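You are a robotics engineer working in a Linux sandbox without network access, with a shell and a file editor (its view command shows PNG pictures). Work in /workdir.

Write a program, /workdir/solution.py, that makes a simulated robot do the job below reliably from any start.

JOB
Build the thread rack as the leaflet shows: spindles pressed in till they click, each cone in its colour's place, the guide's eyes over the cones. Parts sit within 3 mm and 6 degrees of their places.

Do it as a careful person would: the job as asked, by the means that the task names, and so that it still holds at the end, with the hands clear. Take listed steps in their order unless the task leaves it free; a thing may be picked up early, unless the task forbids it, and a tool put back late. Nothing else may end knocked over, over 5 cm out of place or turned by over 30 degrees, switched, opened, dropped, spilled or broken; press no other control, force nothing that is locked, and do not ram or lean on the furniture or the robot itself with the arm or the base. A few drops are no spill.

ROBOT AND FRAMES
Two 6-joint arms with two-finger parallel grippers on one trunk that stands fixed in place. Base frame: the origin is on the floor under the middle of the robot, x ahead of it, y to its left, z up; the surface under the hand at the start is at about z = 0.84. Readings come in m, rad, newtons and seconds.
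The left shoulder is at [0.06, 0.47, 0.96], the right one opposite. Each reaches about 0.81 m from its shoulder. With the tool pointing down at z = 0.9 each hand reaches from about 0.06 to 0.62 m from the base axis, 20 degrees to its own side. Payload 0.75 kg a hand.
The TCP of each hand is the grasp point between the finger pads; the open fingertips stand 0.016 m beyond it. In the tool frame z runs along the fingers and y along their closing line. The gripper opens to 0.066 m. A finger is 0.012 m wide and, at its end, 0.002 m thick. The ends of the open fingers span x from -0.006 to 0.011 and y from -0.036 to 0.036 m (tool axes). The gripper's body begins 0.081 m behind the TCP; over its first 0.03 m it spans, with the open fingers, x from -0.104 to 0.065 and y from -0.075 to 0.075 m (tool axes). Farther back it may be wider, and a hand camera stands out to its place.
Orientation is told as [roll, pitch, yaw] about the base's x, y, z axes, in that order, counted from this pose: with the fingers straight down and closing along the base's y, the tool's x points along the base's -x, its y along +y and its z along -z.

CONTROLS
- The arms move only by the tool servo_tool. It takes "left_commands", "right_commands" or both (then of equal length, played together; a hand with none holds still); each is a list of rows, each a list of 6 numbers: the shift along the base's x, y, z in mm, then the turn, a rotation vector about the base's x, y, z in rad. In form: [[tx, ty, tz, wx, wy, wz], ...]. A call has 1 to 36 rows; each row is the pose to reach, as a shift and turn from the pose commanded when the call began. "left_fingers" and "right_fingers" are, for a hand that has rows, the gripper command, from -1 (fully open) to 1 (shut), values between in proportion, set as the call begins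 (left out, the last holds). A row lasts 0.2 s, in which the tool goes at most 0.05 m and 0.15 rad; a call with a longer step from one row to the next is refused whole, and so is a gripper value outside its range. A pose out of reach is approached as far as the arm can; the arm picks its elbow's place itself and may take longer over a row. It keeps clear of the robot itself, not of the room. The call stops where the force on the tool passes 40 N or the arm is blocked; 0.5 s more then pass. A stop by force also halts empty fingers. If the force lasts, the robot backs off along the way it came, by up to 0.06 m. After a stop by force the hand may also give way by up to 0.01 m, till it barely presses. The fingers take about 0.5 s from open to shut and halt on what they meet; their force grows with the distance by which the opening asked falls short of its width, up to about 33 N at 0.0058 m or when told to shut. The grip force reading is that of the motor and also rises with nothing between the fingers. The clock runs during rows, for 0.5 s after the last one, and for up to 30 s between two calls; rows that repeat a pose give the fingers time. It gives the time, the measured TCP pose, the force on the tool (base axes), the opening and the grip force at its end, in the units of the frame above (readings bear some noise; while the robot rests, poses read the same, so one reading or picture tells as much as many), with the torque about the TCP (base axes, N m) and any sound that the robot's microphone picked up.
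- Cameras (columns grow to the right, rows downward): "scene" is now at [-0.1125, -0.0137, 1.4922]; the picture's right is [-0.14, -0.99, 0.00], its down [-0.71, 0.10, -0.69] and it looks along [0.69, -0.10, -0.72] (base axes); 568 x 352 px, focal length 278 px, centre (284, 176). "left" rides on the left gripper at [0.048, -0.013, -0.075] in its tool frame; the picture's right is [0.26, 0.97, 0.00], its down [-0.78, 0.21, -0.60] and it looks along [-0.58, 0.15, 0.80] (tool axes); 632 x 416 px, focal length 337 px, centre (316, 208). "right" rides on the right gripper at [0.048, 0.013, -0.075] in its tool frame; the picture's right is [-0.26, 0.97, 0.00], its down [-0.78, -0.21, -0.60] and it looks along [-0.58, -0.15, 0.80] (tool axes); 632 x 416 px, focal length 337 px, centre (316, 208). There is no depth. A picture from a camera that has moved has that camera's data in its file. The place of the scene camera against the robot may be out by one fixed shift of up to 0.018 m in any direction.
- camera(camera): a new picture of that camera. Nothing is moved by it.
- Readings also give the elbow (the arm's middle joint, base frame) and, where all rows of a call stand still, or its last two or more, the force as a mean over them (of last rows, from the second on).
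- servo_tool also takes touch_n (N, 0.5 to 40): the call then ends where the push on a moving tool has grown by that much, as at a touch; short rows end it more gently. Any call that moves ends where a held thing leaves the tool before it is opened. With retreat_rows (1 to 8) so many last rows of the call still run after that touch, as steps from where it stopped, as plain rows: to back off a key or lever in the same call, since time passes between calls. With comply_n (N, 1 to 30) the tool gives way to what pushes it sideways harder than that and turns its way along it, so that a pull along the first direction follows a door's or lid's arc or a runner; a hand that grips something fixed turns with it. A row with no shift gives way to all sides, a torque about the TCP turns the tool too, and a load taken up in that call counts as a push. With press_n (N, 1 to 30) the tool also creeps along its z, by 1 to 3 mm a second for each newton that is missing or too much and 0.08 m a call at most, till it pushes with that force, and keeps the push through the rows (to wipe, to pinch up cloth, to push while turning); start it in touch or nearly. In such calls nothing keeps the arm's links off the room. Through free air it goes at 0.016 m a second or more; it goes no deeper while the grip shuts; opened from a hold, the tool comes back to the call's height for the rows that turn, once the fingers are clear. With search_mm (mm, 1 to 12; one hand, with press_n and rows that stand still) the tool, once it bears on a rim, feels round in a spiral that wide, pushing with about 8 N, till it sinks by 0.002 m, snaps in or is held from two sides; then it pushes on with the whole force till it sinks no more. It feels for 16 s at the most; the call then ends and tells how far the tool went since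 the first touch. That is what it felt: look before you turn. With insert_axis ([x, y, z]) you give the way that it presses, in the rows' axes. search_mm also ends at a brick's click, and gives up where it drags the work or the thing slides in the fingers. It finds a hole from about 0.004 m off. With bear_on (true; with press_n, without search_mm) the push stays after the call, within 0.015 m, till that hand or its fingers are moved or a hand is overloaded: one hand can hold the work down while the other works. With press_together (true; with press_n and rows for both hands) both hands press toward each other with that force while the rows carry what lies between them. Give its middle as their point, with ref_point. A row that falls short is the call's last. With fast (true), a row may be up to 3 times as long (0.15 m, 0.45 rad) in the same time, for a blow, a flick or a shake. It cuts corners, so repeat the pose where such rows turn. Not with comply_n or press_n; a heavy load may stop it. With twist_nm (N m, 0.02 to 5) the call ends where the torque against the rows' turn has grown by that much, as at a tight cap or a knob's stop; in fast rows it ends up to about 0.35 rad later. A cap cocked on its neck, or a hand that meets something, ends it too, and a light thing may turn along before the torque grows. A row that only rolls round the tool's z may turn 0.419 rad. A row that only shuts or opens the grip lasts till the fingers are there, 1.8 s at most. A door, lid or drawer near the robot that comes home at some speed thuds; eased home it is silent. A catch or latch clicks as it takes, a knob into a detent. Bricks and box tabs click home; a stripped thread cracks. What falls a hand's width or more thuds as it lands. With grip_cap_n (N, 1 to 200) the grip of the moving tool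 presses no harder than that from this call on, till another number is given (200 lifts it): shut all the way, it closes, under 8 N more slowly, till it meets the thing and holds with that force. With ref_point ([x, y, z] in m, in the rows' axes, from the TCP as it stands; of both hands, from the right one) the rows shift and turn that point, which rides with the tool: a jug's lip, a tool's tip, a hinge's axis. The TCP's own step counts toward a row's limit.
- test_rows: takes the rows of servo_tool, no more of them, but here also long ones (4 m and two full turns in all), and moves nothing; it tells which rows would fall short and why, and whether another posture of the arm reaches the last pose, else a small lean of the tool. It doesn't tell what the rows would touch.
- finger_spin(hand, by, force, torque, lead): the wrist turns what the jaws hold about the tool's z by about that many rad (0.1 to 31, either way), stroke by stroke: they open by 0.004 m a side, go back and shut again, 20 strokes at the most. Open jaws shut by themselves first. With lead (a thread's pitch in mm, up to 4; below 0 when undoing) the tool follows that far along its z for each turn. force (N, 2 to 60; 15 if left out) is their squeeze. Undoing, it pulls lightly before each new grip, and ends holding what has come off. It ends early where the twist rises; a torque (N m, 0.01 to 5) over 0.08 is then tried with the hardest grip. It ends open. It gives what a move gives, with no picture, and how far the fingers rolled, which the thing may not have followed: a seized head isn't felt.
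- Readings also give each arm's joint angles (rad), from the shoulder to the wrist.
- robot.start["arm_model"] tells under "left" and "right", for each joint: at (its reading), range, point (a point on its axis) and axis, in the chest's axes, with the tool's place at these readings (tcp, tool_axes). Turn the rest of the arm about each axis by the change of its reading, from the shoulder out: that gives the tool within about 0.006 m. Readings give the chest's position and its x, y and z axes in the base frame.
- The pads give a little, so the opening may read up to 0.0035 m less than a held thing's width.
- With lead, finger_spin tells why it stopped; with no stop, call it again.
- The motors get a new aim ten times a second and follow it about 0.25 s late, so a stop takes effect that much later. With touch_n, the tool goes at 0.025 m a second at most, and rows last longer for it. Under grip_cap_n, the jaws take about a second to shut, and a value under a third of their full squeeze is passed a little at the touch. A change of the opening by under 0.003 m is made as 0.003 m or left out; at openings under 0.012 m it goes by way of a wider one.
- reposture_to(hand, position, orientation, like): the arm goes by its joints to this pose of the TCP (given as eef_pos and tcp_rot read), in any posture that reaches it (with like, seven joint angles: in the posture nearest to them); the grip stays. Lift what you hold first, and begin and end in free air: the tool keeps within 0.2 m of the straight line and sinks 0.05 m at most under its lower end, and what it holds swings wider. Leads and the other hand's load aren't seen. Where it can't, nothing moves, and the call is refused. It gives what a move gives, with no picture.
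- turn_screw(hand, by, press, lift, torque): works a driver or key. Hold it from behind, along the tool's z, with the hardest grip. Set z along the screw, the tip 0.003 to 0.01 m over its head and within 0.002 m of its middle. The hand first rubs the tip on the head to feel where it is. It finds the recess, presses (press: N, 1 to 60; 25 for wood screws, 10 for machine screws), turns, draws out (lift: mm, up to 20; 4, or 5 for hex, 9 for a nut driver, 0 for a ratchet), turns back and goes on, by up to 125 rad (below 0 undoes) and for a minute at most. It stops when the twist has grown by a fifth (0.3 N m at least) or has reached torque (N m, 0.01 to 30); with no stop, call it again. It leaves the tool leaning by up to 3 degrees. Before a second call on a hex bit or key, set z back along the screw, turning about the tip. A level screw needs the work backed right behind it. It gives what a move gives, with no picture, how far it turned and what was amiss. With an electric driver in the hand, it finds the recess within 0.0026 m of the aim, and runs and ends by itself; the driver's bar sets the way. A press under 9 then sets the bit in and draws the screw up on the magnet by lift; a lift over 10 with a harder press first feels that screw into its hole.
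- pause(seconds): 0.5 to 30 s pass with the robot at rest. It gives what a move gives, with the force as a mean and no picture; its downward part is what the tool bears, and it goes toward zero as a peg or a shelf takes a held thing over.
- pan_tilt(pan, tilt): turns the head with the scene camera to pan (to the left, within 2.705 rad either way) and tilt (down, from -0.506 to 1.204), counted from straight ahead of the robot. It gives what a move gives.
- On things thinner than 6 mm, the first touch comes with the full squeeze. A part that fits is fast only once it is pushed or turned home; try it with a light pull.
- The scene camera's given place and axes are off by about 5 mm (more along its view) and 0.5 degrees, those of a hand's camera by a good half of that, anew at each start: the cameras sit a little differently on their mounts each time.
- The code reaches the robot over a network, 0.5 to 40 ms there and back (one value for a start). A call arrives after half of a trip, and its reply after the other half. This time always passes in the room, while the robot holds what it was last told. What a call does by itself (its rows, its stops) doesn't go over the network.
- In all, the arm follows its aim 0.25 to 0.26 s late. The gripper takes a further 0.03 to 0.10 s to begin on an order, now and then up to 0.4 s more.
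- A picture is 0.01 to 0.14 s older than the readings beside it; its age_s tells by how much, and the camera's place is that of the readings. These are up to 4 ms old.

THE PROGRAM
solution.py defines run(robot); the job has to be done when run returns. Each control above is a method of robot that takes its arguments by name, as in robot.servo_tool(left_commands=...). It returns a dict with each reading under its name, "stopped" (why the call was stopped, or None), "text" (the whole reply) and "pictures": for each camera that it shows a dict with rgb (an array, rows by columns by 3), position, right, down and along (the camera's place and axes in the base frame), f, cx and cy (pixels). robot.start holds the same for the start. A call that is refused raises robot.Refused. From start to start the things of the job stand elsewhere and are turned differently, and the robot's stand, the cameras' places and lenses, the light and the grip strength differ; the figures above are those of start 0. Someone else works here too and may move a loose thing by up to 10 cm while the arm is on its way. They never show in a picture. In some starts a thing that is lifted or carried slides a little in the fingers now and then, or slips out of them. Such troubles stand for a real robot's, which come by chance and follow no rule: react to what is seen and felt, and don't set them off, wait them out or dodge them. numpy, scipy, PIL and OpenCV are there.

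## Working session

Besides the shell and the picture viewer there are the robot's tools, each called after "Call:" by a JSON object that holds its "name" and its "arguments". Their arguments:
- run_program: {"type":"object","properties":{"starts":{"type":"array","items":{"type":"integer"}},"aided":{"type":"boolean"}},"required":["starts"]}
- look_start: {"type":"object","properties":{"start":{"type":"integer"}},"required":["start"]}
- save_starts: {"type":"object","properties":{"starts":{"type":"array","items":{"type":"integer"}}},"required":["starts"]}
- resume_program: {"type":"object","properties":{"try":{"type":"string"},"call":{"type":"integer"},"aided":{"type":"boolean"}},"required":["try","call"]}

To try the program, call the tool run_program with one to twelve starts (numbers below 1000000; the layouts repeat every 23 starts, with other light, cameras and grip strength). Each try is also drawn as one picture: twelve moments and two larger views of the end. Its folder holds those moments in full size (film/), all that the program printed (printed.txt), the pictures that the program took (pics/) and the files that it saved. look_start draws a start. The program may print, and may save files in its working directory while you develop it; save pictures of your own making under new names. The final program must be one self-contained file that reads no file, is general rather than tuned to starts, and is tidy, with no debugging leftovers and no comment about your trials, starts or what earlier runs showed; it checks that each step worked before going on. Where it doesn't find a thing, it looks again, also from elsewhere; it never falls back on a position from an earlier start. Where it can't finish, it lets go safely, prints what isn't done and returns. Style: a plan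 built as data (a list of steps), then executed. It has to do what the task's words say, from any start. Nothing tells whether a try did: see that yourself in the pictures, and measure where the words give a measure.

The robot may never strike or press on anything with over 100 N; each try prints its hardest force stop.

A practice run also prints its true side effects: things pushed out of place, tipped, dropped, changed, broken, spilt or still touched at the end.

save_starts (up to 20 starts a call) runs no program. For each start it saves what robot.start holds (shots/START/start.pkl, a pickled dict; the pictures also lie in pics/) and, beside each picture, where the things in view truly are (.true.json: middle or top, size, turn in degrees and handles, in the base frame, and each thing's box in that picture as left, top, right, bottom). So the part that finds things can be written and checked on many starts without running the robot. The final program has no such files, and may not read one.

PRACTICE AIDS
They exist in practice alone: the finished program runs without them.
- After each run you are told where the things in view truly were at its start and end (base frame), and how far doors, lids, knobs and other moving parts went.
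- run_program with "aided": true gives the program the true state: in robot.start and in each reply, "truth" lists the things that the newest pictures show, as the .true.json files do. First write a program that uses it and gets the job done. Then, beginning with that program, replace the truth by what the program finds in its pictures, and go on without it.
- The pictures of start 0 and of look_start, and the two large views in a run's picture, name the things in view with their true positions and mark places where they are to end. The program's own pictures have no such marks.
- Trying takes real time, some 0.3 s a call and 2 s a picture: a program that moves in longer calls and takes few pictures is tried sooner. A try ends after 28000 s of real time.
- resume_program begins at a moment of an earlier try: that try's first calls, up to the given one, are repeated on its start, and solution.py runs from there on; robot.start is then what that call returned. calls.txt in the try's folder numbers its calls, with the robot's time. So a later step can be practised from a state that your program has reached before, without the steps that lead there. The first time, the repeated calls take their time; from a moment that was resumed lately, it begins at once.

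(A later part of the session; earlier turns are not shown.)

```bash
cd /workdir && cat src/j_planner.py src/d_belief.py; cat dev/hooks.py dev/x5.py dev/x10.py
```

```text
# ---------------------------------------------------------------------------
# Choosing arms and grips that take a thing from where it is to its seat
# ---------------------------------------------------------------------------
STANDOFF = 55 * MM
HOVER = 20 * MM
DETOUR_COST = 5.0
FAILURE_COST = 2.5
STEADY_ELBOW = 0.65


@dataclasses.dataclass(frozen=True)
class Seat:
    """A thing's place in the axes of its host, how far it slides down to it, how well it must be aimed,
    and the forces to press it home with. A host that `tips` may be left leaning in its own seat."""
    host: Thing
    offset: np.ndarray
    depth: float
    play: float
    forces: tuple = ()
    clicks: bool = False
    tips: bool = False

    @property
    def pose(self):
        return self.host.pose @ self.offset

    def off_plumb(self, thing):
        """The level shift that brings a thing to where this seat is when the host stands upright."""
        return ((self.host.parent.pose @ self.host.offset @ self.offset) - thing.pose)[:3, 3] * [1, 1, 0]


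class Station:
    """A pose at which an arm grips or lets go of a thing, and what each hold costs there.
    The fingers may come close to the ground, but keep away from the other obstacles.
    A stretched arm moves too roughly for the close fit of a rod."""

    def __init__(self, arm, thing, holds, where, rise, ground, others, failures):
        self.arm, self.thing, self.holds, self.rise, self.others, self.known = arm, thing, holds, rise, others, {}
        kind = thing.kind
        self.ground, self.slack = ground + [(kind.shape, where)], 1.0 if len(holds) == 1 else 0.0
        self.tools = tools = where @ kind.turns @ np.array([hold.pose for hold in holds])[:, None]
        self.q = q = arm.angles_for([tools, backed(tools, STANDOFF / 2.5), backed(tools, STANDOFF),
                                     pose(UP * rise) @ tools])
        room, sweep = joint_room(q).min(0), np.abs(q - q[0]).max((0, -1))
        self.costs = (6 * np.maximum(0.3 - room, 0) + 4 * np.abs(tools[..., Z, Y]) + sweep
                      + 0.25 * np.abs(q[0, ..., 3]) + 0.1 * np.abs(q[0, ..., 5]))
        if kind.rod and rise > HOVER:
            self.costs += 25 * np.maximum(STEADY_ELBOW - q[3, ..., 2], 0)
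        for failed in failures:
            self.costs += FAILURE_COST * (norm(q[0] - failed) < 0.4)
        self.costs[(room < 0.05 - 0.06 * self.slack) | (sweep > 1.1 + 0.2 * self.slack)] = np.inf
        self.bounds = self.costs.min(1)

    def best(self, index):
        """Cost and tool pose of the best way round to use a hold."""
        if index not in self.known:
            usable = np.argsort(self.costs[index])[:max(1, np.isfinite(self.costs[index]).sum())]
            q, opening = self.q[:, index, usable], self.holds[index].grip.opening * MM
            low = clearance(self.arm, q[:3].reshape(-1, 6), opening, self.ground).reshape(3, -1).min(0)
            room = clearance(self.arm, q.reshape(-1, 6), opening, self.others).reshape(4, -1).min(0)
            costs = self.costs[index, usable] + 200 * np.maximum(15 * MM - room, 0)
            costs += (1 - self.slack) * 500 * np.maximum(1 * MM - low, 0)
            costs[(low < -(1 + 4 * self.slack) * MM) | (room < (2 - 3 * self.slack) * MM)] = np.inf
            self.known[index] = costs.min(), self.tools[index, usable[costs.argmin()]]
        return self.known[index]


class InHand:
    """Stands for the station at which a thing was gripped, once it is in the hand."""
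    bounds = np.zeros(1)

    def __init__(self, arm):
        self.arm, self.thing, self.holds = arm, arm.held, [Hold(inverse(arm.held.pose) @ arm.pose, arm.grip, 0.0)]

    def best(self, _):
        return 0.0, self.arm.pose


@dataclasses.dataclass
class Leg:
    """One arm carries a thing from one station to the next."""
    cost: float
    source: Station
    target: Station
    index: int

    @property
    def arm(self):
        return self.source.arm

    @property
    def hold(self):
        return self.source.holds[self.index]

    @property
    def end(self):
        """The thing's pose at the target, turned as the hand will have it."""
        return self.target.best(self.index)[1] @ inverse(self.hold.pose)


def cheapest_leg(source, target, giving=(False,)):
    """The leg with the hold that suits both stations best."""
    own = np.array([hold.cost if hold.grip.gives in giving else np.inf for hold in source.holds])
    bounds, best = own + source.bounds + target.bounds, Leg(np.inf, source, target, 0)
    for index in np.argsort(bounds):
        if bounds[index] >= best.cost:
            break
        cost = own[index] + source.best(index)[0]
        if cost < best.cost and cost + target.best(index)[0] < best.cost:
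            best = Leg(cost + target.best(index)[0], source, target, index)
    return best


def cost_of(legs):
    return sum(leg.cost for leg in legs) + DETOUR_COST * (len(legs) - 1)


def cheapest(legs):
    return min(legs, key=lambda leg: leg.cost)


class Planner(Lookout):
    """Weighs the ways to a seat: with one hand, from hand to hand, or by way of a free spot."""

    def __init__(self, robot):
        super().__init__(robot)
        self.failures = {arm: [] for arm in self.arms}

    def station(self, arm, thing, where, rise, holds=None, extra=(), without=None):
        floors = [other for other in self.placed if other.kind.floor or other is thing.parent]
        ground = self.furniture[:2] + [(floor.shape, floor.pose) for floor in floors]
        others = self.obstacles(thing, without, *floors)[2:] + list(extra)
        return Station(arm, thing, holds or thing.kind.holds, where, rise, ground, others, self.failures[arm])

    def sources(self, thing, without=None):
        """Where each arm would get a thing from."""
        if thing.parent in self.arms:
            return [InHand(thing.parent)]
        rise = HOVER + (thing.depth if thing.parent else 10 * MM)
        return [self.station(arm, thing, thing.pose, rise, without=without) for arm in self.arms]

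    def leg_to(self, thing, sources, where, rise, giving=(False,)):
        return cheapest(cheapest_leg(source, self.station(source.arm, thing, where, rise, source.holds), giving)
                        for source in sources)

    def free_spots(self, thing, shunned=None):
        """Poses in which a thing could rest with room round it, well apart, those best in reach first."""
        grid = np.array(list(itertools.product(range(-132, 121, 12), range(-516, 517, 12), [0]))) * MM
        spots, found, chosen = apply(self.board.pose, grid), [], []
        reach = np.max([norm(spots[:, :2] - arm.shoulder[:2]) for arm in self.arms], axis=0)
        for rotation in thing.kind.rests:
            skin = (thinned(thing.shape.skin, 12 * MM) - thing.shape.middle) @ rotation.T
            points = (spots[:, None] + skin - UP * skin[:, Z].min()).reshape(-1, 3)
            room = np.min([other.shape.distance(apply(inverse(other.pose), points)).reshape(len(spots), -1).min(1)
                           for other in self.placed if other not in (thing, self.board)], axis=0)
            inside = (BOARD_HALF - np.abs(grid[:, None, :2] + skin[:, :2])).min(2)
            on_mat = inside > 0
            usable = (room > 7 * MM) & ((on_mat.mean(1) > 0.8) | ~on_mat.any(1) & (np.abs(grid[:, Y]) > 0.43))
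            usable &= (grid[:, X] + skin[:, X].min() > TABLE_AREA[0, X] + 0.02)
            costs = reach + 4 * np.maximum(30 * MM - room, 0) + 2 * np.maximum(25 * MM - np.abs(inside).min(1), 0)
            if shunned is not None:
                costs += 3 * np.maximum(0.2 - norm(spots - shunned), 0)
            found += [(costs[i], spots[i], rotation) for i in np.flatnonzero(usable)]
        for _, spot, rotation in sorted(found, key=lambda entry: entry[0]):
            apart = (15 + len(chosen)) * MM
            if all(norm(spot - other) > apart for other, turned in chosen if turned is rotation):
                chosen.append((spot, rotation))
        return [self.resting(thing.shape, rotation, spot)[0] for spot, rotation in chosen]

    def relays(self, thing, sources, targets):
        """Ways on which the thing is set down and gripped anew."""
        count = 0
        for spot in self.free_spots(thing):
            first = self.leg_to(thing, sources, spot, HOVER, (False, True))
            if first.cost < np.inf:
                middles = [self.station(arm, thing, spot, HOVER) for arm in self.arms]
                legs = [first, cheapest(map(cheapest_leg, middles, targets))]
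                if thing.kind.grips[-1].gives and legs[1].cost > DETOUR_COST + 2:
                    legs = min([legs] + [[first] + way for way in self.handovers(thing, middles, targets)], key=cost_of)
                yield legs
                count += cost_of(legs) < np.inf
                if count == 5:
                    return

    def handovers(self, thing, sources, targets):
        """Ways on which one hand passes the thing to the other in the air."""
        sources = [source for source in sources
                   if any(hold.grip.gives and source.bounds[i] < np.inf for i, hold in enumerate(source.holds))]
        for source, x, y, yaw in itertools.product(sources, (0.38, 0.46), (-0.06, 0.06), (-45, 0, 45)):
            meeting = pose((x, y, 1.06 - thing.shape.height / 2.5), rot(Z, yaw * DEG))
            first = self.leg_to(thing, [source], meeting, 0, (True,))
            if first.cost < np.inf:
                q = first.arm.angles_for(first.target.best(first.index)[1])
                yield [first, self.takeover(thing, first.arm, q, first.end, targets)]

    def takeover(self, thing, giver, q, where, targets):
        """The leg of the hand that takes a thing over from a giver whose joints stand at q."""
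        taken = self.station(giver.partner, thing, where, 0, extra=giver.solids(q, 34 * MM))
        return cheapest_leg(taken, targets[self.arms.index(giver.partner)])

    def targets(self, thing, seat):
        return [self.station(arm, thing, seat.pose, seat.depth + HOVER) for arm in self.arms]

    def plan_legs(self, things, seat, without=None):
        """The cheapest way to take one of these things to a seat, if need be as though another were not there."""
        sources = {thing: self.sources(thing, without) for thing in things}
        ways = [[self.leg_to(thing, sources[thing], seat.pose, seat.depth + HOVER)] for thing in things]
        for detours in (self.handovers, self.relays):
            if min(map(cost_of, ways)) > DETOUR_COST + (2 if len(ways) == len(things) else 12):
                ways += [way for thing in things for way in detours(thing, sources[thing], self.targets(thing, seat))]
        return min(ways, key=cost_of)
# ---------------------------------------------------------------------------
# What is believed of where things, hands and cameras are: one Kalman filter
# ---------------------------------------------------------------------------
def doubts(shift, spin):
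    """Six standard deviations from millimetres and degrees, each given as one number or three."""
    return np.r_[np.broadcast_to(shift, 3) * MM, np.broadcast_to(spin, 3) * DEG]


class Belief:
    """The values and the covariance of all corrections."""

    def __init__(self):
        self.value, self.cov = np.zeros(0), np.zeros((0, 0))

    def add(self, deviations):
        part = slice(len(self.value), len(self.value) + len(deviations))
        self.value, self.cov = np.pad(self.value, (0, len(deviations))), np.pad(self.cov, (0, len(deviations)))
        self.cov[part, part] = np.diag(np.square(deviations))
        return part

    def fade(self, part, keep, cov):
        """Keeps only a share of what is known of a part; the rest gives way to cov."""
        self.value[part] *= keep
        self.cov[part, :] *= keep
        self.cov[:, part] *= keep
        self.cov[part, part] += (1 - keep ** 2) * cov


class Body:
    """Something whose pose is an offset from its parent's, with a correction that the belief holds."""
    may_move = False

    def __init__(self, belief, name, shape=None, rim=-0.1 * MM):
        self.belief, self.name, self.shape, self.rim = belief, name, shape, rim
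        self.part = belief.add(np.zeros(6))
        self.parent, self.offset, self.missing = None, None, False

    @property
    def pose(self):
        own = self.offset @ small_move(self.belief.value[self.part])
        return self.parent.pose @ own if self.parent else own

    @property
    def known(self):
        return self.offset is not None and not self.missing and (self.parent is None or self.parent.known)

    @property
    def middle(self):
        return apply(self.pose, self.shape.middle)

    def sway(self):
        """How the body shifts and turns with each number of the belief."""
        out = self.parent.sway() if self.parent else np.zeros((6, len(self.belief.value)))
        out[:, self.part] += adjoint(self.pose)
        return out

    def spread(self, deviations, about):
        axes = np.eye(6) if about is None else adjoint(inverse(self.pose) @ about)
        return axes * np.square(deviations) @ axes.T

    def put(self, where, deviations, parent=None, about=None):
        """Begins anew with this pose, doubted along and about the axes of the pose `about` (or its own)."""
        self.parent, self.offset = parent, inverse(parent.pose) @ where if parent else where
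        self.belief.value[self.part], self.missing = 0, False
        self.belief.fade(self.part, 0, self.spread(deviations, about))

    def loosen(self, deviations, about=None):
        self.belief.cov[self.part, self.part] += self.spread(deviations, about)

    def jolt(self):
        """What an unnoticed jolt would add to the belief's covariance."""
        out = np.zeros_like(self.belief.cov)
        out[self.part, self.part] = self.spread(*self.jolt_doubt())
        return out



# ---- dev hooks ----
import pickle,time,traceback,os,base64,zlib
np.set_printoptions(precision=1,suppress=True,linewidth=220)
DETAIL=[];SAVE=True;OUT='.'
def note(*a): DETAIL.append(' '.join(map(str,a)))
class Log:
    def __init__(s,robot):
        s.truth={};s.robot=robot;s.start=robot.start;s.Refused=robot.Refused;s.log=[];s.add('start',{},robot.start)
    def add(s,n,k,r):
        if 'left_eef_pos' in r: s.last=r
        if r.get('truth'): s.truth={'now':r['truth']}
        r=dict(r)
        if SAVE: r['pictures']={c:{**p,'rgb':cv2.imencode('.png',p['rgb'])[1]} for c,p in (r.get('pictures') or {}).items()}
        s.log.append((n,k,r))
    def __getattr__(s,n):
        def f(**k):
            r=getattr(s.robot,n)(**k);s.add(n,k,r)
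            extra=[l for l in r['text'].split('\n') if l and (not l.startswith(('left','right','chest','head','t:','truth','force stops so far','Force stops so far')) or 'of reach' in l)] if n!='camera' else []
            extra=[l for l in extra if not l.startswith('Played') or len(l)>60]
            extra=[l for l in extra if not l.startswith('stops so far')]
            if extra and n not in('reposture_to','pan_tilt'): note('   #%d'%(len(s.log)-1),n,{a:b for a,b in k.items() if 'commands' not in a},' | '.join(extra)[:400])
            return r
        return f
def terr(job,t):
    e=truth_error(t,getattr(job.robot,'truth',{}).get('now',[]))
    return '' if e is None or norm(e[0])>60 else str(e[0].round().astype(int)).replace('  ',' ').replace('[ ','[')
_look=Lookout.look;LOOKS={}
def look(self,arm=None,*a,**k):
    t0=time.time();st=dump_state(self);st['c']=st['c'].astype(np.float32);LOOKS[len(self.robot.log)]=(arm and arm.name,st)
    v=_look(self,arm,*a,**k);n=len(self.robot.log)-1
    note('#%d look %s %.1fs'%(n,arm.name if arm else 'head',time.time()-t0),' '.join('%s%d/%d%s'%(t.name[:3],100*v.sights[t][0],v.sights[t][1],terr(self,t) if ERRS else '') for t in self.things+self.fingers if v.sights.get(t,(0,0))[1]>=12 and t.name!='stand'),
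         'LOST:' if any(not t.known for t in self.things) else '',*[t.name for t in self.things if not t.known])
    cv2.imwrite(OUT+'/o%04d.jpg'%n,overlay(self,v),[1,88])
    return v
Lookout.look=look
ERRS=True
STATES={}
def mark(job,label):
    n=len(job.robot.log)-1;STATES[n]=(label,dump_state(job));note('== call',n,'t=%.0f'%job.robot.last['t'],label)
def dev_run(robot,body):
    L=Log(robot);t0=time.time()
    try: body(L)
    except Exception: print(traceback.format_exc()[-1500:])
    finally:
        print('calls',len(L.log),'pics',sum(n=='camera' for n,_,_ in L.log),'t',L.last['t'],'real %.0f'%(time.time()-t0))
        open(OUT+'/detail.txt','w').write('\n'.join(DETAIL)+'\n')
        if SAVE: pickle.dump(L.log,open('log.pkl','wb'));pickle.dump(STATES,open('states.pkl','wb'));pickle.dump(LOOKS,open('looks.pkl','wb'))
_step=Arm.step
def step(self,goal):
    m=_step(self,goal);note('      step %s z %.1f miss'%(self.name[0],goal[2,3]*1000),m*1000,'F',self.force,'w %.1f'%(self.width*1000));return m
Arm.step=step
def rel(job,t,seat):
    g=gap(seat,t.pose);return 'rel %s tilt %s sd %s'%(g[:3]*1000,swing(seat[:3,2],t.pose[:3,2])/DEG,np.sqrt(np.diag(t.doubt(t.pose[:3,3],job.base)))*1000)
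def truths(job,name):
    return [(x['centre'],x['tilt'],x['foot_top_z']) for x in job.robot.truth.get('now',[]) if x['name']==name]

def show(l):
    h=l.hold
    return '%s%d/%d(%.1f)'%(l.arm.name[0].upper(),math.acos(-h.pose[2,2])/DEG+.5,h.grip.spot[2],l.cost)+('*' if h.pose[2,0]<-.01 else '')
def spy(cls,name,text=lambda self,r,*a:'',marked=False):
    f=getattr(cls,name)
    def g(self,*a,**k):
        t0=time.time();r=f(self,*a,**k);note('  >',name,'#%d'%(len(self.robot.log)-1),'%.1fs'%(time.time()-t0),text(self,r,*a))
        if marked: mark(self,name)
        return r
    setattr(cls,name,g)
spy(Planner,'plan_legs',lambda s,r,t,*a:t[0].name+' '+'+'.join(map(show,r)))
spy(Handler,'grasp',lambda s,r,t,l:'%s %s w %.1f F %.0f'%(r,t.name,l.arm.width*1000,s.robot.last[l.arm.name+'_finger_force']))
spy(Handler,'watch',lambda s,r,*a:str(r and r.name))
spy(Handler,'enter',lambda s,r,a,seat:rel(s,a.held,seat.pose))
for _n in('set_down','hand_over','clear_the_way','recover'): spy(Handler,_n)
spy(Lookout,'search');_rf=Lookout.refit_held
def refit_held(self,v,a,g):
    p=a.held.pose;_rf(self,v,a,g);d=gap(p,a.held.pose)
    if norm(d)>0: note('  > refit_held','%.0fmm/%.0fdeg'%(norm(d[:3])*1e3,norm(d[3:])/DEG),terr(self,a.held),'0%.0fmm%.2f'%(norm(d[:3])*1e3,v.sights[a.held][0]))
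Lookout.refit_held=refit_held
spy(Arm,'push',lambda s,r,t,p,F:'%s %s F %s %s'%(F,gap(t,s.pose)[:3]*1000,s.force,s.heard))
spy(Handler,'leave_in_seat',lambda s,r,a,seat,o:str(seat.off_plumb(s.guide)*1000) if seat.tips else '')
_print=print
def print(*a): _print(*a);note('!!',*a)
_carry_out=Job.carry_out
def carry_out(self,step):
    if step in self.done: return
    _carry_out(self,step);mark(self,'%s %s %s'%(step.part,step.place,gap(self.seat(step).pose,self.done[step].pose)[:3]*1000))
Job.carry_out=carry_out
_survey=Job.survey
def survey(self):
    if RESUME: return load_state(self,RESUME[1])
    _survey(self);mark(self,'surveyed')
Job.survey=survey
real_run=run
body=real_run
def body(robot):
    job=Job(robot);job.survey()
    for step in PLAN[:3]: job.carry_out(step)
    job.finish()
```

```bash
cd /workdir && cat src/e_vision.py; cat dev/case.py
```

```text
# ---------------------------------------------------------------------------
# Seeing: the edges of the shapes are fitted to the edges in a picture
# ---------------------------------------------------------------------------
GAMMA = 2.2
DIRECTIONS = 12
NEAR_REACHES = [4, 3, 2, 1.5, 1.2, 1, 1]
WIDE_REACHES = [6.5] + NEAR_REACHES
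FAR_REACHES = [12, 9] + WIDE_REACHES
AGREEING = 0.25
MAT_FLOOR = 2


@dataclasses.dataclass(frozen=True)
class Tint:
    """A colour as logarithms of red to green, blue to green and brightness, in light that gives the mat its tint."""
    mean: tuple
    spread: tuple


MAT_TINT = np.array([-0.28, 0.01, 0.0])
MAT_IN_ANY_LIGHT = [Tint(MAT_TINT + np.array([1, -0.75, 0]) * warmth, (0.08, 0.08, 9.0))
                    for warmth in (0.02, 0.1, -0.06, 0.17, -0.13)]


def vivid(image):
    grey = image.mean(2, keepdims=True)
    return grey + 1.5 * (image - grey)


def peaks(scores, least, radius, count):
    """(row, column) of the highest scores that lie well apart."""
    scores, found = scores.copy(), []
    while len(found) < count and scores.max() > least:
        found.append(np.unravel_index(scores.argmax(), scores.shape))
        cv2.circle(scores, (int(found[-1][1]), int(found[-1][0])), int(radius), 0, -1)
    return found


def standing_out(tints, floors, width):
    """How much each pixel differs from the floor round it. The floors are numbered from 1.
    On the mat, what is merely darker is taken for a shadow."""
    floors = floors * (ndimage.minimum_filter(floors, 5) == ndimage.maximum_filter(floors, 5))
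    excess = np.zeros_like(tints)
    for number in np.unique(floors[floors > 0]):
        excess[floors == number] = tints[floors == number] - np.median(tints[floors == number], 0)
    filled = excess[tuple(ndimage.distance_transform_edt(floors == 0, return_distances=False, return_indices=True))]
    shading = cv2.medianBlur(np.clip(128 + 100 * filled, 0, 255).astype(np.uint8), 2 * int(2.5 * width) + 1)
    local = excess - (shading - 127.5) / 100
    excess[..., 2] = np.minimum(excess, local)[..., 2].clip(0)
    excess[floors != MAT_FLOOR] = local[floors != MAT_FLOOR]
    contrast = np.square(excess / (0.1, 0.1, 0.2)).sum(2)
    return (contrast ** 2 / (contrast ** 2 + 1) * (floors > 0)).astype(np.float32)


def rod_scores(marked, length, width):
    """For each pixel, how much more a rod through it is marked than its sides and ends are, and its heading."""
    best, headings, half = np.zeros_like(marked), np.zeros(marked.shape), int(length / 2 + 3 * width)
    half_rod, flank = (length / 4, 0, length / 2), (0, 1.6 * width, length)
    end = (length / 2 + 1.6 * width, 0, 2 * width)
    for angle in np.arange(0, 180, 4) * DEG:
        along, across = np.tensordot(rot(Z, -angle)[:2, :2], np.indices((2 * half + 1,) * 2)[::-1] - half, 1)
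        patches = [(np.abs(along - side * a) < size / 2) & (np.abs(across - side * b) < width / 2)
                   for a, b, size in (half_rod, flank, end) for side in (-1, 1)]
        means = [cv2.filter2D(marked, -1, patch / patch.sum()) for patch in patches]
        score = np.min(means[:2], 0) - np.max(means[2:], 0)
        best, headings = np.maximum(best, score), np.where(score > best, angle, headings)
    return best, headings


@dataclasses.dataclass
class Trace:
    """The part of a body's contour that a camera should see, in the body's own axes."""
    points: np.ndarray
    directions: np.ndarray
    weights: np.ndarray


class View:
    """One picture and the camera that took it."""

    def __init__(self, picture, camera, arm):
        self.camera, self.arm, self.focal, self.sights = camera, arm, picture["f"], {}
        self.centre = np.array([picture["cx"], picture["cy"]]) - 0.5
        self.rgb = np.asarray(picture["rgb"], np.float32)
        self.size = np.array(self.rgb.shape[1::-1])
        self.light = cv2.GaussianBlur(vivid((self.rgb / 255) ** GAMMA), (0, 0), 0.6)
        red, green, blue = np.moveaxis(np.log(cv2.GaussianBlur(self.rgb, (0, 0), 0.8) + 8), 2, 0)
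        self.tints = np.dstack([red - green, blue - green, (red + green + blue) / 3 - 4])

    def project(self, points):
        local = apply(inverse(self.camera.pose), points)
        return self.centre + self.focal * local[..., :2] / np.maximum(local[..., 2:], 1e-3)

    def shows(self, pixels):
        return ((pixels > 4) & (pixels < self.size - 5)).all(-1)

    def unhidden(self, points, blockers):
        """Which of these points are in the picture and well clear of the blockers (shape, pose, margin)."""
        shown, eye = self.shows(self.project(points)), self.camera.pose[:3, 3]
        for shape, where, margin in blockers:
            back = inverse(where)
            shown[shown] = ~shape.hides(apply(back, points[shown]), apply(back, eye), margin + 2 * MM)
        return shown

    def point_at(self, pixels, height):
        """Where the rays of these pixels meet a level plane."""
        eye = self.camera.pose
        rays = (np.asarray(pixels) - self.centre) / self.focal @ eye[:3, :2].T + eye[:3, Z]
        return eye[:3, 3] + rays * (height - eye[Z, 3]) / np.minimum(rays[..., Z:], -1e-3)

    def rates(self, points):
        """Pixels of some points, their depth, and how the pixels move with a shift and turn of the points."""
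        eye = self.camera.pose
        local = apply(inverse(eye), points)
        depth = np.maximum(local[:, Z:], 1e-3)
        slopes = local[:, :2] / depth
        by_shift = (eye[:3, :2].T - slopes[..., None] * eye[:3, Z]) * (self.focal / depth)[..., None]
        by_turn = np.cross(points[:, None], by_shift)
        return self.centre + self.focal * slopes, depth[:, 0], np.concatenate([by_shift, by_turn], -1)

    def lay_out(self, trace, where):
        """Pixels, their normals, depths and rates for a trace at a pose."""
        pixels, depth, rates = self.rates(apply(where, trace.points))
        along = unit(np.einsum("nij,nj->ni", rates[..., :3], trace.directions @ where[:3, :3].T))
        return pixels, np.c_[-along[:, 1], along[:, 0]], depth, rates

    def trace(self, shape, where, blockers):
        """Works out which edges of a shape show; blockers are (shape, pose, margin)."""
        eye = self.camera.pose[:3, 3]
        points, directions, lines = shape.contour(apply(inverse(where), eye))
        pixels, normals, depth, _ = self.lay_out(Trace(points, directions, None), where)
        shown = np.flatnonzero(self.shows(pixels) & (depth > 0.02))
        for other, place, margin in [(shape, where, -0.05 * MM)] + blockers:
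            if len(shown):
                back = inverse(place)
                shown = shown[~other.hides(apply(back @ where, points[shown]), apply(back, eye), margin)]
        shown = shown[np.unique(np.c_[lines[shown], pixels[shown] // 2], axis=0, return_index=True)[1]]
        pixels, normals, lines = pixels[shown], normals[shown], lines[shown]
        apart = pixels[:, None] - pixels
        blurred_together = ((norm(apart) < 12) & (np.abs((apart * normals[:, None]).sum(-1)) < 2.5)
                            & (lines[:, None] != lines) & (np.abs(normals @ normals.T) > 0.9)).any(1)
        weights = np.minimum(1, 5 / np.bincount(lines)[lines]) * np.where(blurred_together, 0.15, 1)
        return Trace(points[shown], directions[shown], weights)

    def nearest_edges(self, pixels, normals, reach):
        """For each point, the offset of the likeliest edge along its normal, and how clear that edge is."""
        half = int(max(3, 2.5 * reach)) * 2 + 2
        steps = np.arange(-half, half + 1) / 2
        sideways = np.c_[normals[:, 1], -normals[:, 0]]
        profile = 0
        for aside in (-1, 0, 1):
            grid = ((pixels + aside * sideways)[:, None] + steps[:, None] * normals[:, None]).astype(np.float32)
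            profile = profile + cv2.remap(self.light, grid, None, cv2.INTER_CUBIC, borderMode=cv2.BORDER_REPLICATE) / 3
        slope = norm(profile[:, 2:] - profile[:, :-2])
        before, here, after, steps = slope[:, :-2], slope[:, 1:-1], slope[:, 2:], steps[2:-2]
        level = np.maximum(profile[:, 2:-2].mean(-1), 0.004)
        strength = here * 255 / GAMMA * level ** (1 / GAMMA - 1)
        score = np.where((here >= before) & (here > after), strength / (strength + 12), 0)
        best = np.arange(len(pixels)), (score * np.exp(-0.5 * (steps / reach) ** 2)).argmax(1)
        bend = np.minimum(before[best] - 2 * here[best] + after[best], -1e-9)
        offsets = steps[best[1]] + 0.5 * np.clip(0.5 * (before[best] - after[best]) / bend, -0.5, 0.5)
        return offsets, (score[best] > 0) * strength[best] ** 2 / (strength[best] ** 2 + 36)

    def support(self, trace, where):
        """The share of a trace that lies on edges of the picture."""
        if len(trace.points) == 0:
            return 0.0
        offsets, clear = self.nearest_edges(*self.lay_out(trace, where)[:2], 1.5)
        return float(np.mean(np.minimum(1, 1.5 * clear) * np.exp(-0.5 * (offsets / 0.8) ** 2)))

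    def edge_maps(self):
        """How much each pixel looks like an edge, for each direction of the edge's normal."""
        image = cv2.GaussianBlur(vivid(self.rgb), (0, 0), 1.0)
        dx, dy = cv2.Sobel(image, -1, 1, 0) / 8, cv2.Sobel(image, -1, 0, 1) / 8
        xx, xy, yy = (dx * dx).sum(2), (dx * dy).sum(2), (dy * dy).sum(2)
        angles = np.arange(DIRECTIONS, dtype=np.float32)[:, None, None] * math.pi / DIRECTIONS
        slopes = np.sqrt(np.abs((xx + yy) / 2 + (xx - yy) / 2 * np.cos(2 * angles) + xy * np.sin(2 * angles)))
        excess = np.maximum(slopes - np.roll(slopes, DIRECTIONS // 2, 0), 0)
        return excess / (excess + 3)

    def slide(self, pixels, normals, reach, slack=0):
        """Slides a contour over the picture: the best few (score, shift) within reach."""
        rim = reach + slack
        total, chosen = 0, np.unique(np.linspace(0, len(pixels) - 1, 90).astype(int))
        kinds = np.round(np.arctan2(normals[:, 1], normals[:, 0]) * DIRECTIONS / math.pi).astype(int) % DIRECTIONS
        for pixel, kind in zip(pixels[chosen], kinds[chosen]):
            window = cv2.getRectSubPix(self.edge_maps[kind], (2 * rim + 1,) * 2, tuple(pixel))
            total = total + (cv2.dilate(window, np.ones((2 * slack + 1,) * 2)) if slack else window)
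        total = cv2.GaussianBlur(total / len(chosen), (0, 0), 0.5 + slack / 2)
        total -= np.median(total)
        rows, columns = np.nonzero(total == cv2.dilate(total, np.ones((5, 5))))
        return [(float(total[rows[i], columns[i]]), np.array([columns[i], rows[i]]) - rim)
                for i in np.argsort(-total[rows, columns])[:4]]

    def likeness(self, tint, rows=slice(None), columns=slice(None)):
        return np.exp(-0.5 * (((self.tints[rows, columns] - tint.mean) / tint.spread) ** 2).sum(-1)).astype(np.float32)

    def tinted(self, kind, where):
        """How well the picture's colours suit a thing of this kind at this pose."""
        core = np.vstack([0.6 * s.corners + 0.4 * s.corners.mean(0) for s in kind.shape.solids[kind.coloured]])
        pixels = self.project(apply(where, core))
        columns, rows = pixels[self.shows(pixels)].round().astype(int).T
        return float(self.likeness(kind.tint, rows, columns).sum() / len(pixels))

    def sees(self, body, needed=0.4):
        support, count = self.sights.get(body, (0, 0))
        return support > needed and count >= 15

    def misses(self, body, needed=0.4):
        support, count = self.sights.get(body, (0, 0))
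        return support <= needed and count >= 30


def rough_shifts(view, traces):
    """Finds roughly where each body's contour lies, so that the shifts of all agree with the belief."""
    belief, eye_sway = view.camera.belief, view.camera.sway()
    entries = []
    for body, trace in traces.items():
        if len(trace.points) < 12 or body.shape is BOARD:
            continue
        pixels, normals, _, rates = view.lay_out(trace, body.pose)
        sway, middle = body.sway() - eye_sway, rates.mean(0)
        cov = sway @ belief.cov @ sway.T
        doubt = math.sqrt(np.trace(middle @ cov @ middle.T))
        warp = math.sqrt(np.einsum("nij,jk,nik->", rates - middle, cov, rates - middle) / len(rates))
        found = view.slide(pixels, normals, int(np.clip(3 * doubt + 3, 6, 80)), int(min(warp / 1.5, 4)))
        worth = 40 * min(1.0, len(pixels) / 40)
        entries.append((body, middle @ sway, 1.5 + warp / 2, [(worth * (s - 0.12), at) for s, at in found]))
    if not entries:
        return {}
    entries.sort(key=lambda entry: -entry[3][0][0])
    rates = np.vstack([entry[1] for entry in entries])
    cov = rates @ belief.cov @ rates.T + np.diag(np.repeat([entry[2] ** 2 for entry in entries], 2))
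    beam = [(0.0, {})]
    for i, entry in enumerate(entries):
        beam += [(gain + worth, {**shifts, i: at}) for gain, shifts in beam for worth, at in entry[3] if worth > 0]

        def cost(guess):
            rows = [2 * k + axis for k in guess[1] for axis in (0, 1)]
            shifts = np.ravel(list(guess[1].values()))
            return shifts @ np.linalg.solve(cov[np.ix_(rows, rows)], shifts) / 2 - guess[0]

        beam = sorted(beam, key=cost)[:8]
    return {entries[i][0]: at for i, at in beam[0][1].items()}


@dataclasses.dataclass
class Fit:
    """A state of the belief, what the picture adds to the state before, and (support, points in view) of each body."""
    value: np.ndarray
    cov: np.ndarray
    information: np.ndarray
    pull: np.ndarray
    sights: dict = None

    def gain_over(self, other):
        return sum((support - other.sights[body][0]) * min(count, other.sights[body][1], 150)
                   for body, (support, count) in self.sights.items())


def posterior(cov, information):
    out = np.linalg.solve(np.eye(len(cov)) + cov @ information, cov)
    return (out + out.T) / 2


class Observation:
    """Refines the belief from one picture. Blockers are (shape, pose, margin) of what is not fitted."""

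    def __init__(self, view, bodies, blockers):
        self.view, self.bodies, self.blockers, self.belief = view, bodies, blockers, view.camera.belief
        self.value, self.cov = self.belief.value.copy(), self.belief.cov.copy()

    def traces(self, chosen):
        solids = {body: (body.shape, body.pose, body.rim) for body in self.bodies if body.known}
        return {body: self.view.trace(body.shape, body.pose,
                                      self.blockers + [solid for other, solid in solids.items() if other is not body])
                for body in chosen}

    def fit_edges(self, bodies, shifts, reaches):
        """Moves the belief till the bodies' edges lie on the picture's, first by the shifts, then by the reaches."""
        view, belief = self.view, self.belief
        for stage, reach in enumerate([None] * bool(shifts) + reaches):
            if stage < 2 or reach in (4, 1.5):
                traces = self.traces(bodies)
            information, pull, eye_sway = np.zeros_like(self.cov), np.zeros_like(self.value), view.camera.sway()
            for body, trace in traces.items():
                if len(trace.points) < 4 or (reach is None and body not in shifts):
                    continue
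                pixels, normals, depth, rates = view.lay_out(trace, body.pose)
                if reach is None:
                    offsets, weights = normals @ shifts[body], np.full(len(pixels), 1.5 / len(pixels))
                else:
                    offsets, clear = view.nearest_edges(pixels, normals, reach)
                    noise = (0.4 * reach) ** 2 + (0.3 * MM * view.focal / depth) ** 2
                    weights = trace.weights * clear / (1 + (offsets / (0.5 * reach)) ** 2) / noise
                rows, sway = np.einsum("ni,nij->nj", normals, rates), body.sway() - eye_sway
                information += sway.T @ (rows.T * weights @ rows) @ sway
                pull += sway.T @ (rows.T @ (weights * offsets))
            pull += information @ (belief.value - self.value)
            cov = posterior(belief.cov, information)
            belief.value = self.value + cov @ pull
        return Fit(belief.value, cov, information, pull)

    def attempt(self, cov, reaches, fresh=(), start=None):
        """One fit, from the belief or from an earlier fit, and once more without the bodies that do not agree."""
        self.belief.value, self.belief.cov = self.value, cov
        if start:
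            shifts, chosen = {}, [body for body in self.bodies if start.sights[body][0] > AGREEING]
        else:
            shifts = rough_shifts(self.view, self.traces([body for body in self.bodies if body not in fresh]))
            shifts.update({body: np.zeros(2) for body in fresh})
            chosen = [body for body in self.bodies if body in shifts or body.shape is BOARD]
        for _ in range(2):
            self.belief.value = start.value if start else self.value
            fit = self.fit_edges(chosen, shifts, reaches)
            fit.sights = {body: (self.view.support(trace, body.pose), len(trace.points))
                          for body, trace in self.traces(self.bodies).items()}
            agreeing = [body for body, (support, count) in fit.sights.items() if support > AGREEING and count >= 6]
            if set(agreeing) == set(chosen):
                break
            chosen = agreeing
        return fit

    def least_doubt(self, fit, jolts):
        """The belief's covariance with only those jolts added that it takes to explain a fit."""
        def surprise(cov):
            return (np.linalg.slogdet(np.eye(len(cov)) + cov @ fit.information)[1]
                    - fit.pull @ posterior(cov, fit.information) @ fit.pull)

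        cov = self.cov
        for _ in jolts:
            wider = min((cov + jolt for jolt in jolts), key=surprise)
            if surprise(wider) > surprise(cov) - 4:
                break
            cov = wider
        return cov

    def refine(self, fresh=(), reaches=NEAR_REACHES):
        """The fresh bodies have just been found in this picture. If others fit badly, they or the camera may
        have been jolted. Returns (support, points in view) for each body."""
        fit = self.attempt(self.cov, reaches, fresh)
        poor = [body for body, (support, count) in fit.sights.items()
                if support < 0.78 and count >= 25 and body.may_move and body not in fresh]
        if poor:
            self.belief.value = self.value
            jolts = [body.jolt() for body in poor + [self.view.arm] if body]
            second = self.attempt(self.cov + sum(jolts), FAR_REACHES, fresh)
            if second.gain_over(fit) > 8:
                second = self.attempt(self.least_doubt(second, jolts), NEAR_REACHES[1:], start=second)
                fit = second if second.gain_over(fit) > 8 else fit
        self.belief.value, self.belief.cov = fit.value.copy(), fit.cov
        return fit.sights
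exec(open('/workdir/dev/lib.py').read());exec(open('/workdir/dev/state.py').read())
class Stub:
    class Refused(Exception): pass
    def camera(s,camera): return s.reply
def dec(r):
    r=dict(r);r['pictures']={c:{**p,'rgb':cv2.imdecode(p['rgb'],1)} for c,p in r['pictures'].items()};return r
class Run:
    def __init__(s,name):
        s.d=glob.glob('/workdir/runs/'+name)[0];s.name=s.d.split('/')[-1]
        s.log=pickle.load(open(s.d+'/log.pkl','rb'));s.looks=pickle.load(open(s.d+'/looks.pkl','rb')) if os.path.exists(s.d+'/looks.pkl') else {}
        s.marks=pickle.load(open(s.d+'/states.pkl','rb'))
    def job(s,n,st=None):
        r=Stub();r.start=s.log[0][2];j=Job(r);name=None
        if st is None: name,st=s.looks[n];r.reply=dec(s.log[n][2])
        load_state(j,{**st,'c':st['c'].astype(float)});j.truth=s.log[n][2].get('truth') or []
        return j,{a.name:a for a in j.arms}.get(name)
def line(j,v,least=12):
    def terr(t):
        e=truth_error(t,j.truth) if isinstance(t,Thing) else None
        return '' if e is None else '[far]' if norm(e[0])>60 else str(e[0].round().astype(int)).replace('  ',' ').replace('[ ','[')
    return ' '.join('%s%d/%d%s'%(t.name[:3],100*v.sights[t][0],v.sights[t][1],terr(t)) for t in j.things+j.fingers if v.sights.get(t,(0,0))[1]>=least and t.name!='stand')+' '+' '.join('-'+t.name[:3] for t in j.things if not t.known)
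```

```bash
cd /workdir && cat dev/lib.py | head -40; cat dev/state.py; cat dev/dbg.py; grep -c "refit_held" runs/03[4-8]_*/detail.txt runs/040_*/detail.txt | grep -v ":0" | tr '\n' ' '
```

```text
import glob,pickle,sys,json,time,os
for _f in sorted(glob.glob('/workdir/src/*.py')): exec(compile(open(_f).read(),_f,'exec'))
np.set_printoptions(precision=2,suppress=True,linewidth=180)
def sheet(ims,out,cols=3,sc=.5):
    ims=[cv2.resize(i,None,fx=sc,fy=sc,interpolation=cv2.INTER_AREA) for i in ims]
    h=max(i.shape[0] for i in ims); w=max(i.shape[1] for i in ims);rows=(len(ims)+cols-1)//cols
    M=np.zeros((rows*h,cols*w,3),np.uint8)
    for k,i in enumerate(ims): M[k//cols*h:k//cols*h+i.shape[0],k%cols*w:k%cols*w+i.shape[1]]=i
    cv2.imwrite(out,M)
exec(open('/workdir/dev/dbg.py').read())
def dump_state(job):
    bodies=[job.head]+job.things+job.fingers+[a.camera for a in job.arms];allb=bodies+job.arms
    ix=lambda b:None if b is None else allb.index(b)
    return dict(v=job.belief.value.copy(),c=job.belief.cov.copy(),b=[(b.offset,ix(b.parent),(b.missing,getattr(b,'depth',0),getattr(b,'mounted',0),b.may_move,getattr(b,'lost_at',None))) for b in bodies],
      a=[(a.q,a.aim,a.planned,ix(a.held),a.width) for a in job.arms],g=[a.held.kind.grips.index(a.grip) if a.held else None for a in job.arms],m=[(k.part,k.place,ix(t)) for k,t in job.done.items()],f=[p for _,p in job.furniture])
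def load_state(job,s):
    bodies=[job.head]+job.things+job.fingers+[a.camera for a in job.arms];allb=bodies+job.arms
    ob=lambda i:None if i is None else allb[i]
    job.belief.value,job.belief.cov=s['v'].copy(),s['c'].copy()
    for b,(o,p,c) in zip(bodies,s['b']): b.offset,b.parent=o,ob(p);b.missing,b.depth,b.mounted=c[:3];b.may_move=c[3] if len(c)>3 else b.may_move;b.lost_at=c[4] if len(c)>4 else None
    for a,(q,aim,e,h,w) in zip(job.arms,s['a']): a.q,a.aim,a.planned,a.held,a.width=q,aim,e,ob(h),w
    job.done={Step(a,b):ob(i) for a,b,i in s.get('m',[])}
    for a,g in zip(job.arms,s.get('g',[])): a.grip=None if g is None else a.held.kind.grips[g]
    for a in job.arms:
        if a.held and a.grip and a.held.kind.soft: a.held.shape=Squashed(a.held.kind.shape,a.held.offset[Y,:3],(a.width+PADS_GIVE)/a.grip.width/MM)
    job.furniture[1:]=list(zip([TABLE_TOP,LEAFLET],s['f'][-2:]))
def overlay(cell,view,sc=2):
    im=cv2.resize((255*(view.rgb[...,::-1]/255)**.8).astype(np.uint8),None,fx=sc,fy=sc,interpolation=cv2.INTER_CUBIC)
    bodies=cell.placed+([f for a in cell.arms for f in a.fingers.values()] if view.arm else [])
    placed=[(b,(b.shape,b.pose,b.rim)) for b in bodies]
    for b in bodies:
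        tr=view.trace(b.shape,b.pose,cell.blockers(view,b))
        if not len(tr.points): continue
        uv=view.project(apply(b.pose,tr.points));s=view.sights.get(b,(0,0))
        c=(0,255,0) if s[0]>.3 else (0,0,255)
        for p in uv: im[int(round(p[1]*sc+(sc-1)/2)):,int(round(p[0]*sc+(sc-1)/2)):][:sc//2+1,:sc//2+1]=c
        if len(uv)>10: cv2.putText(im,'%d/%d'%(s[0]*100,s[1]),tuple((uv.min(0)*sc).astype(int)),0,.25*sc,(255,0,255),1,cv2.LINE_AA)
    return im
TRUE_NAMES={'pad':'cone pad','holder':'cone holder','cone':'cone of thread','mast':'square mast','guide':'thread guide','spindle':'spindle','base':'thread rack base'}
def truth_error(t,truth):
    c=[x for x in truth if x['name']==TRUE_NAMES.get(t.name.split()[-1])]
    if not c or t.offset is None: return None
    x=min(c,key=lambda x:norm(t.middle-x['centre']));return (t.middle-x['centre'])*1000,lean(t.pose)/DEG,x['tilt']

def swing(a,b):
    axis=np.cross(a,b);return unit(axis)*math.atan2(norm(axis),np.dot(a,b))
def _doubt(self,point,other=None):
    rates=adjoint(pose(-point))[:3]@(self.sway()-(other.sway() if other else 0));return rates@self.belief.cov@rates.T
Body.doubt=_doubt
Job.cones=property(lambda s:{c:s.named(c+' cone')[0] for c in CONE_KINDS})
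Job.pads=property(lambda s:s.named('pad'));Job.holders=property(lambda s:s.named('holder'));Job.spindles=property(lambda s:s.named('spindle'));Job.guide=property(lambda s:s.named('guide')[0])
runs/034_start60/detail.txt:15 runs/034_start61/detail.txt:15 runs/034_start64/detail.txt:10 runs/034_start66/detail.txt:12 runs/034_start69/detail.txt:6 runs/034_start70/detail.txt:10 runs/034_start71/detail.txt:8 runs/034_start73/detail.txt:4 runs/034_start77/detail.txt:9 runs/034_start81/detail.txt:11 runs/034_start91/detail.txt:7 runs/034_start98/detail.txt:10 runs/035_start66/detail.txt:7 runs/035_start70/detail.txt:2 runs/035_start73/detail.txt:2 runs/035_start77/detail.txt:3 runs/036_start119/detail.txt:6 runs/036_start72/detail.txt:17 runs/036_start74/detail.txt:9 runs/036_start76/detail.txt:7 runs/036_start78/detail.txt:11 runs/036_start80/detail.txt:25 runs/036_start82/detail.txt:8 runs/036_start86/detail.txt:10 runs/036_start88/detail.txt:6 runs/036_start90/detail.txt:8 runs/036_start93/detail.txt:14 runs/036_start96/detail.txt:4 runs/037_start119/detail.txt:3 runs/037_start60/detail.txt:4 runs/037_start61/detail.txt:4 runs/037_start64/detail.txt:2 runs/037_start66/detail.txt:4 runs/037_start71/detail.txt:4 runs/037_start74/detail.txt:2 runs/037_start77/detail.txt:5 runs/037_start82/detail.txt:6 runs/037_start86/detail.txt:2 runs/037_start96/detail.txt:1 runs/037_start98/detail.txt:5 runs/040_start128/detail.txt:8 
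```

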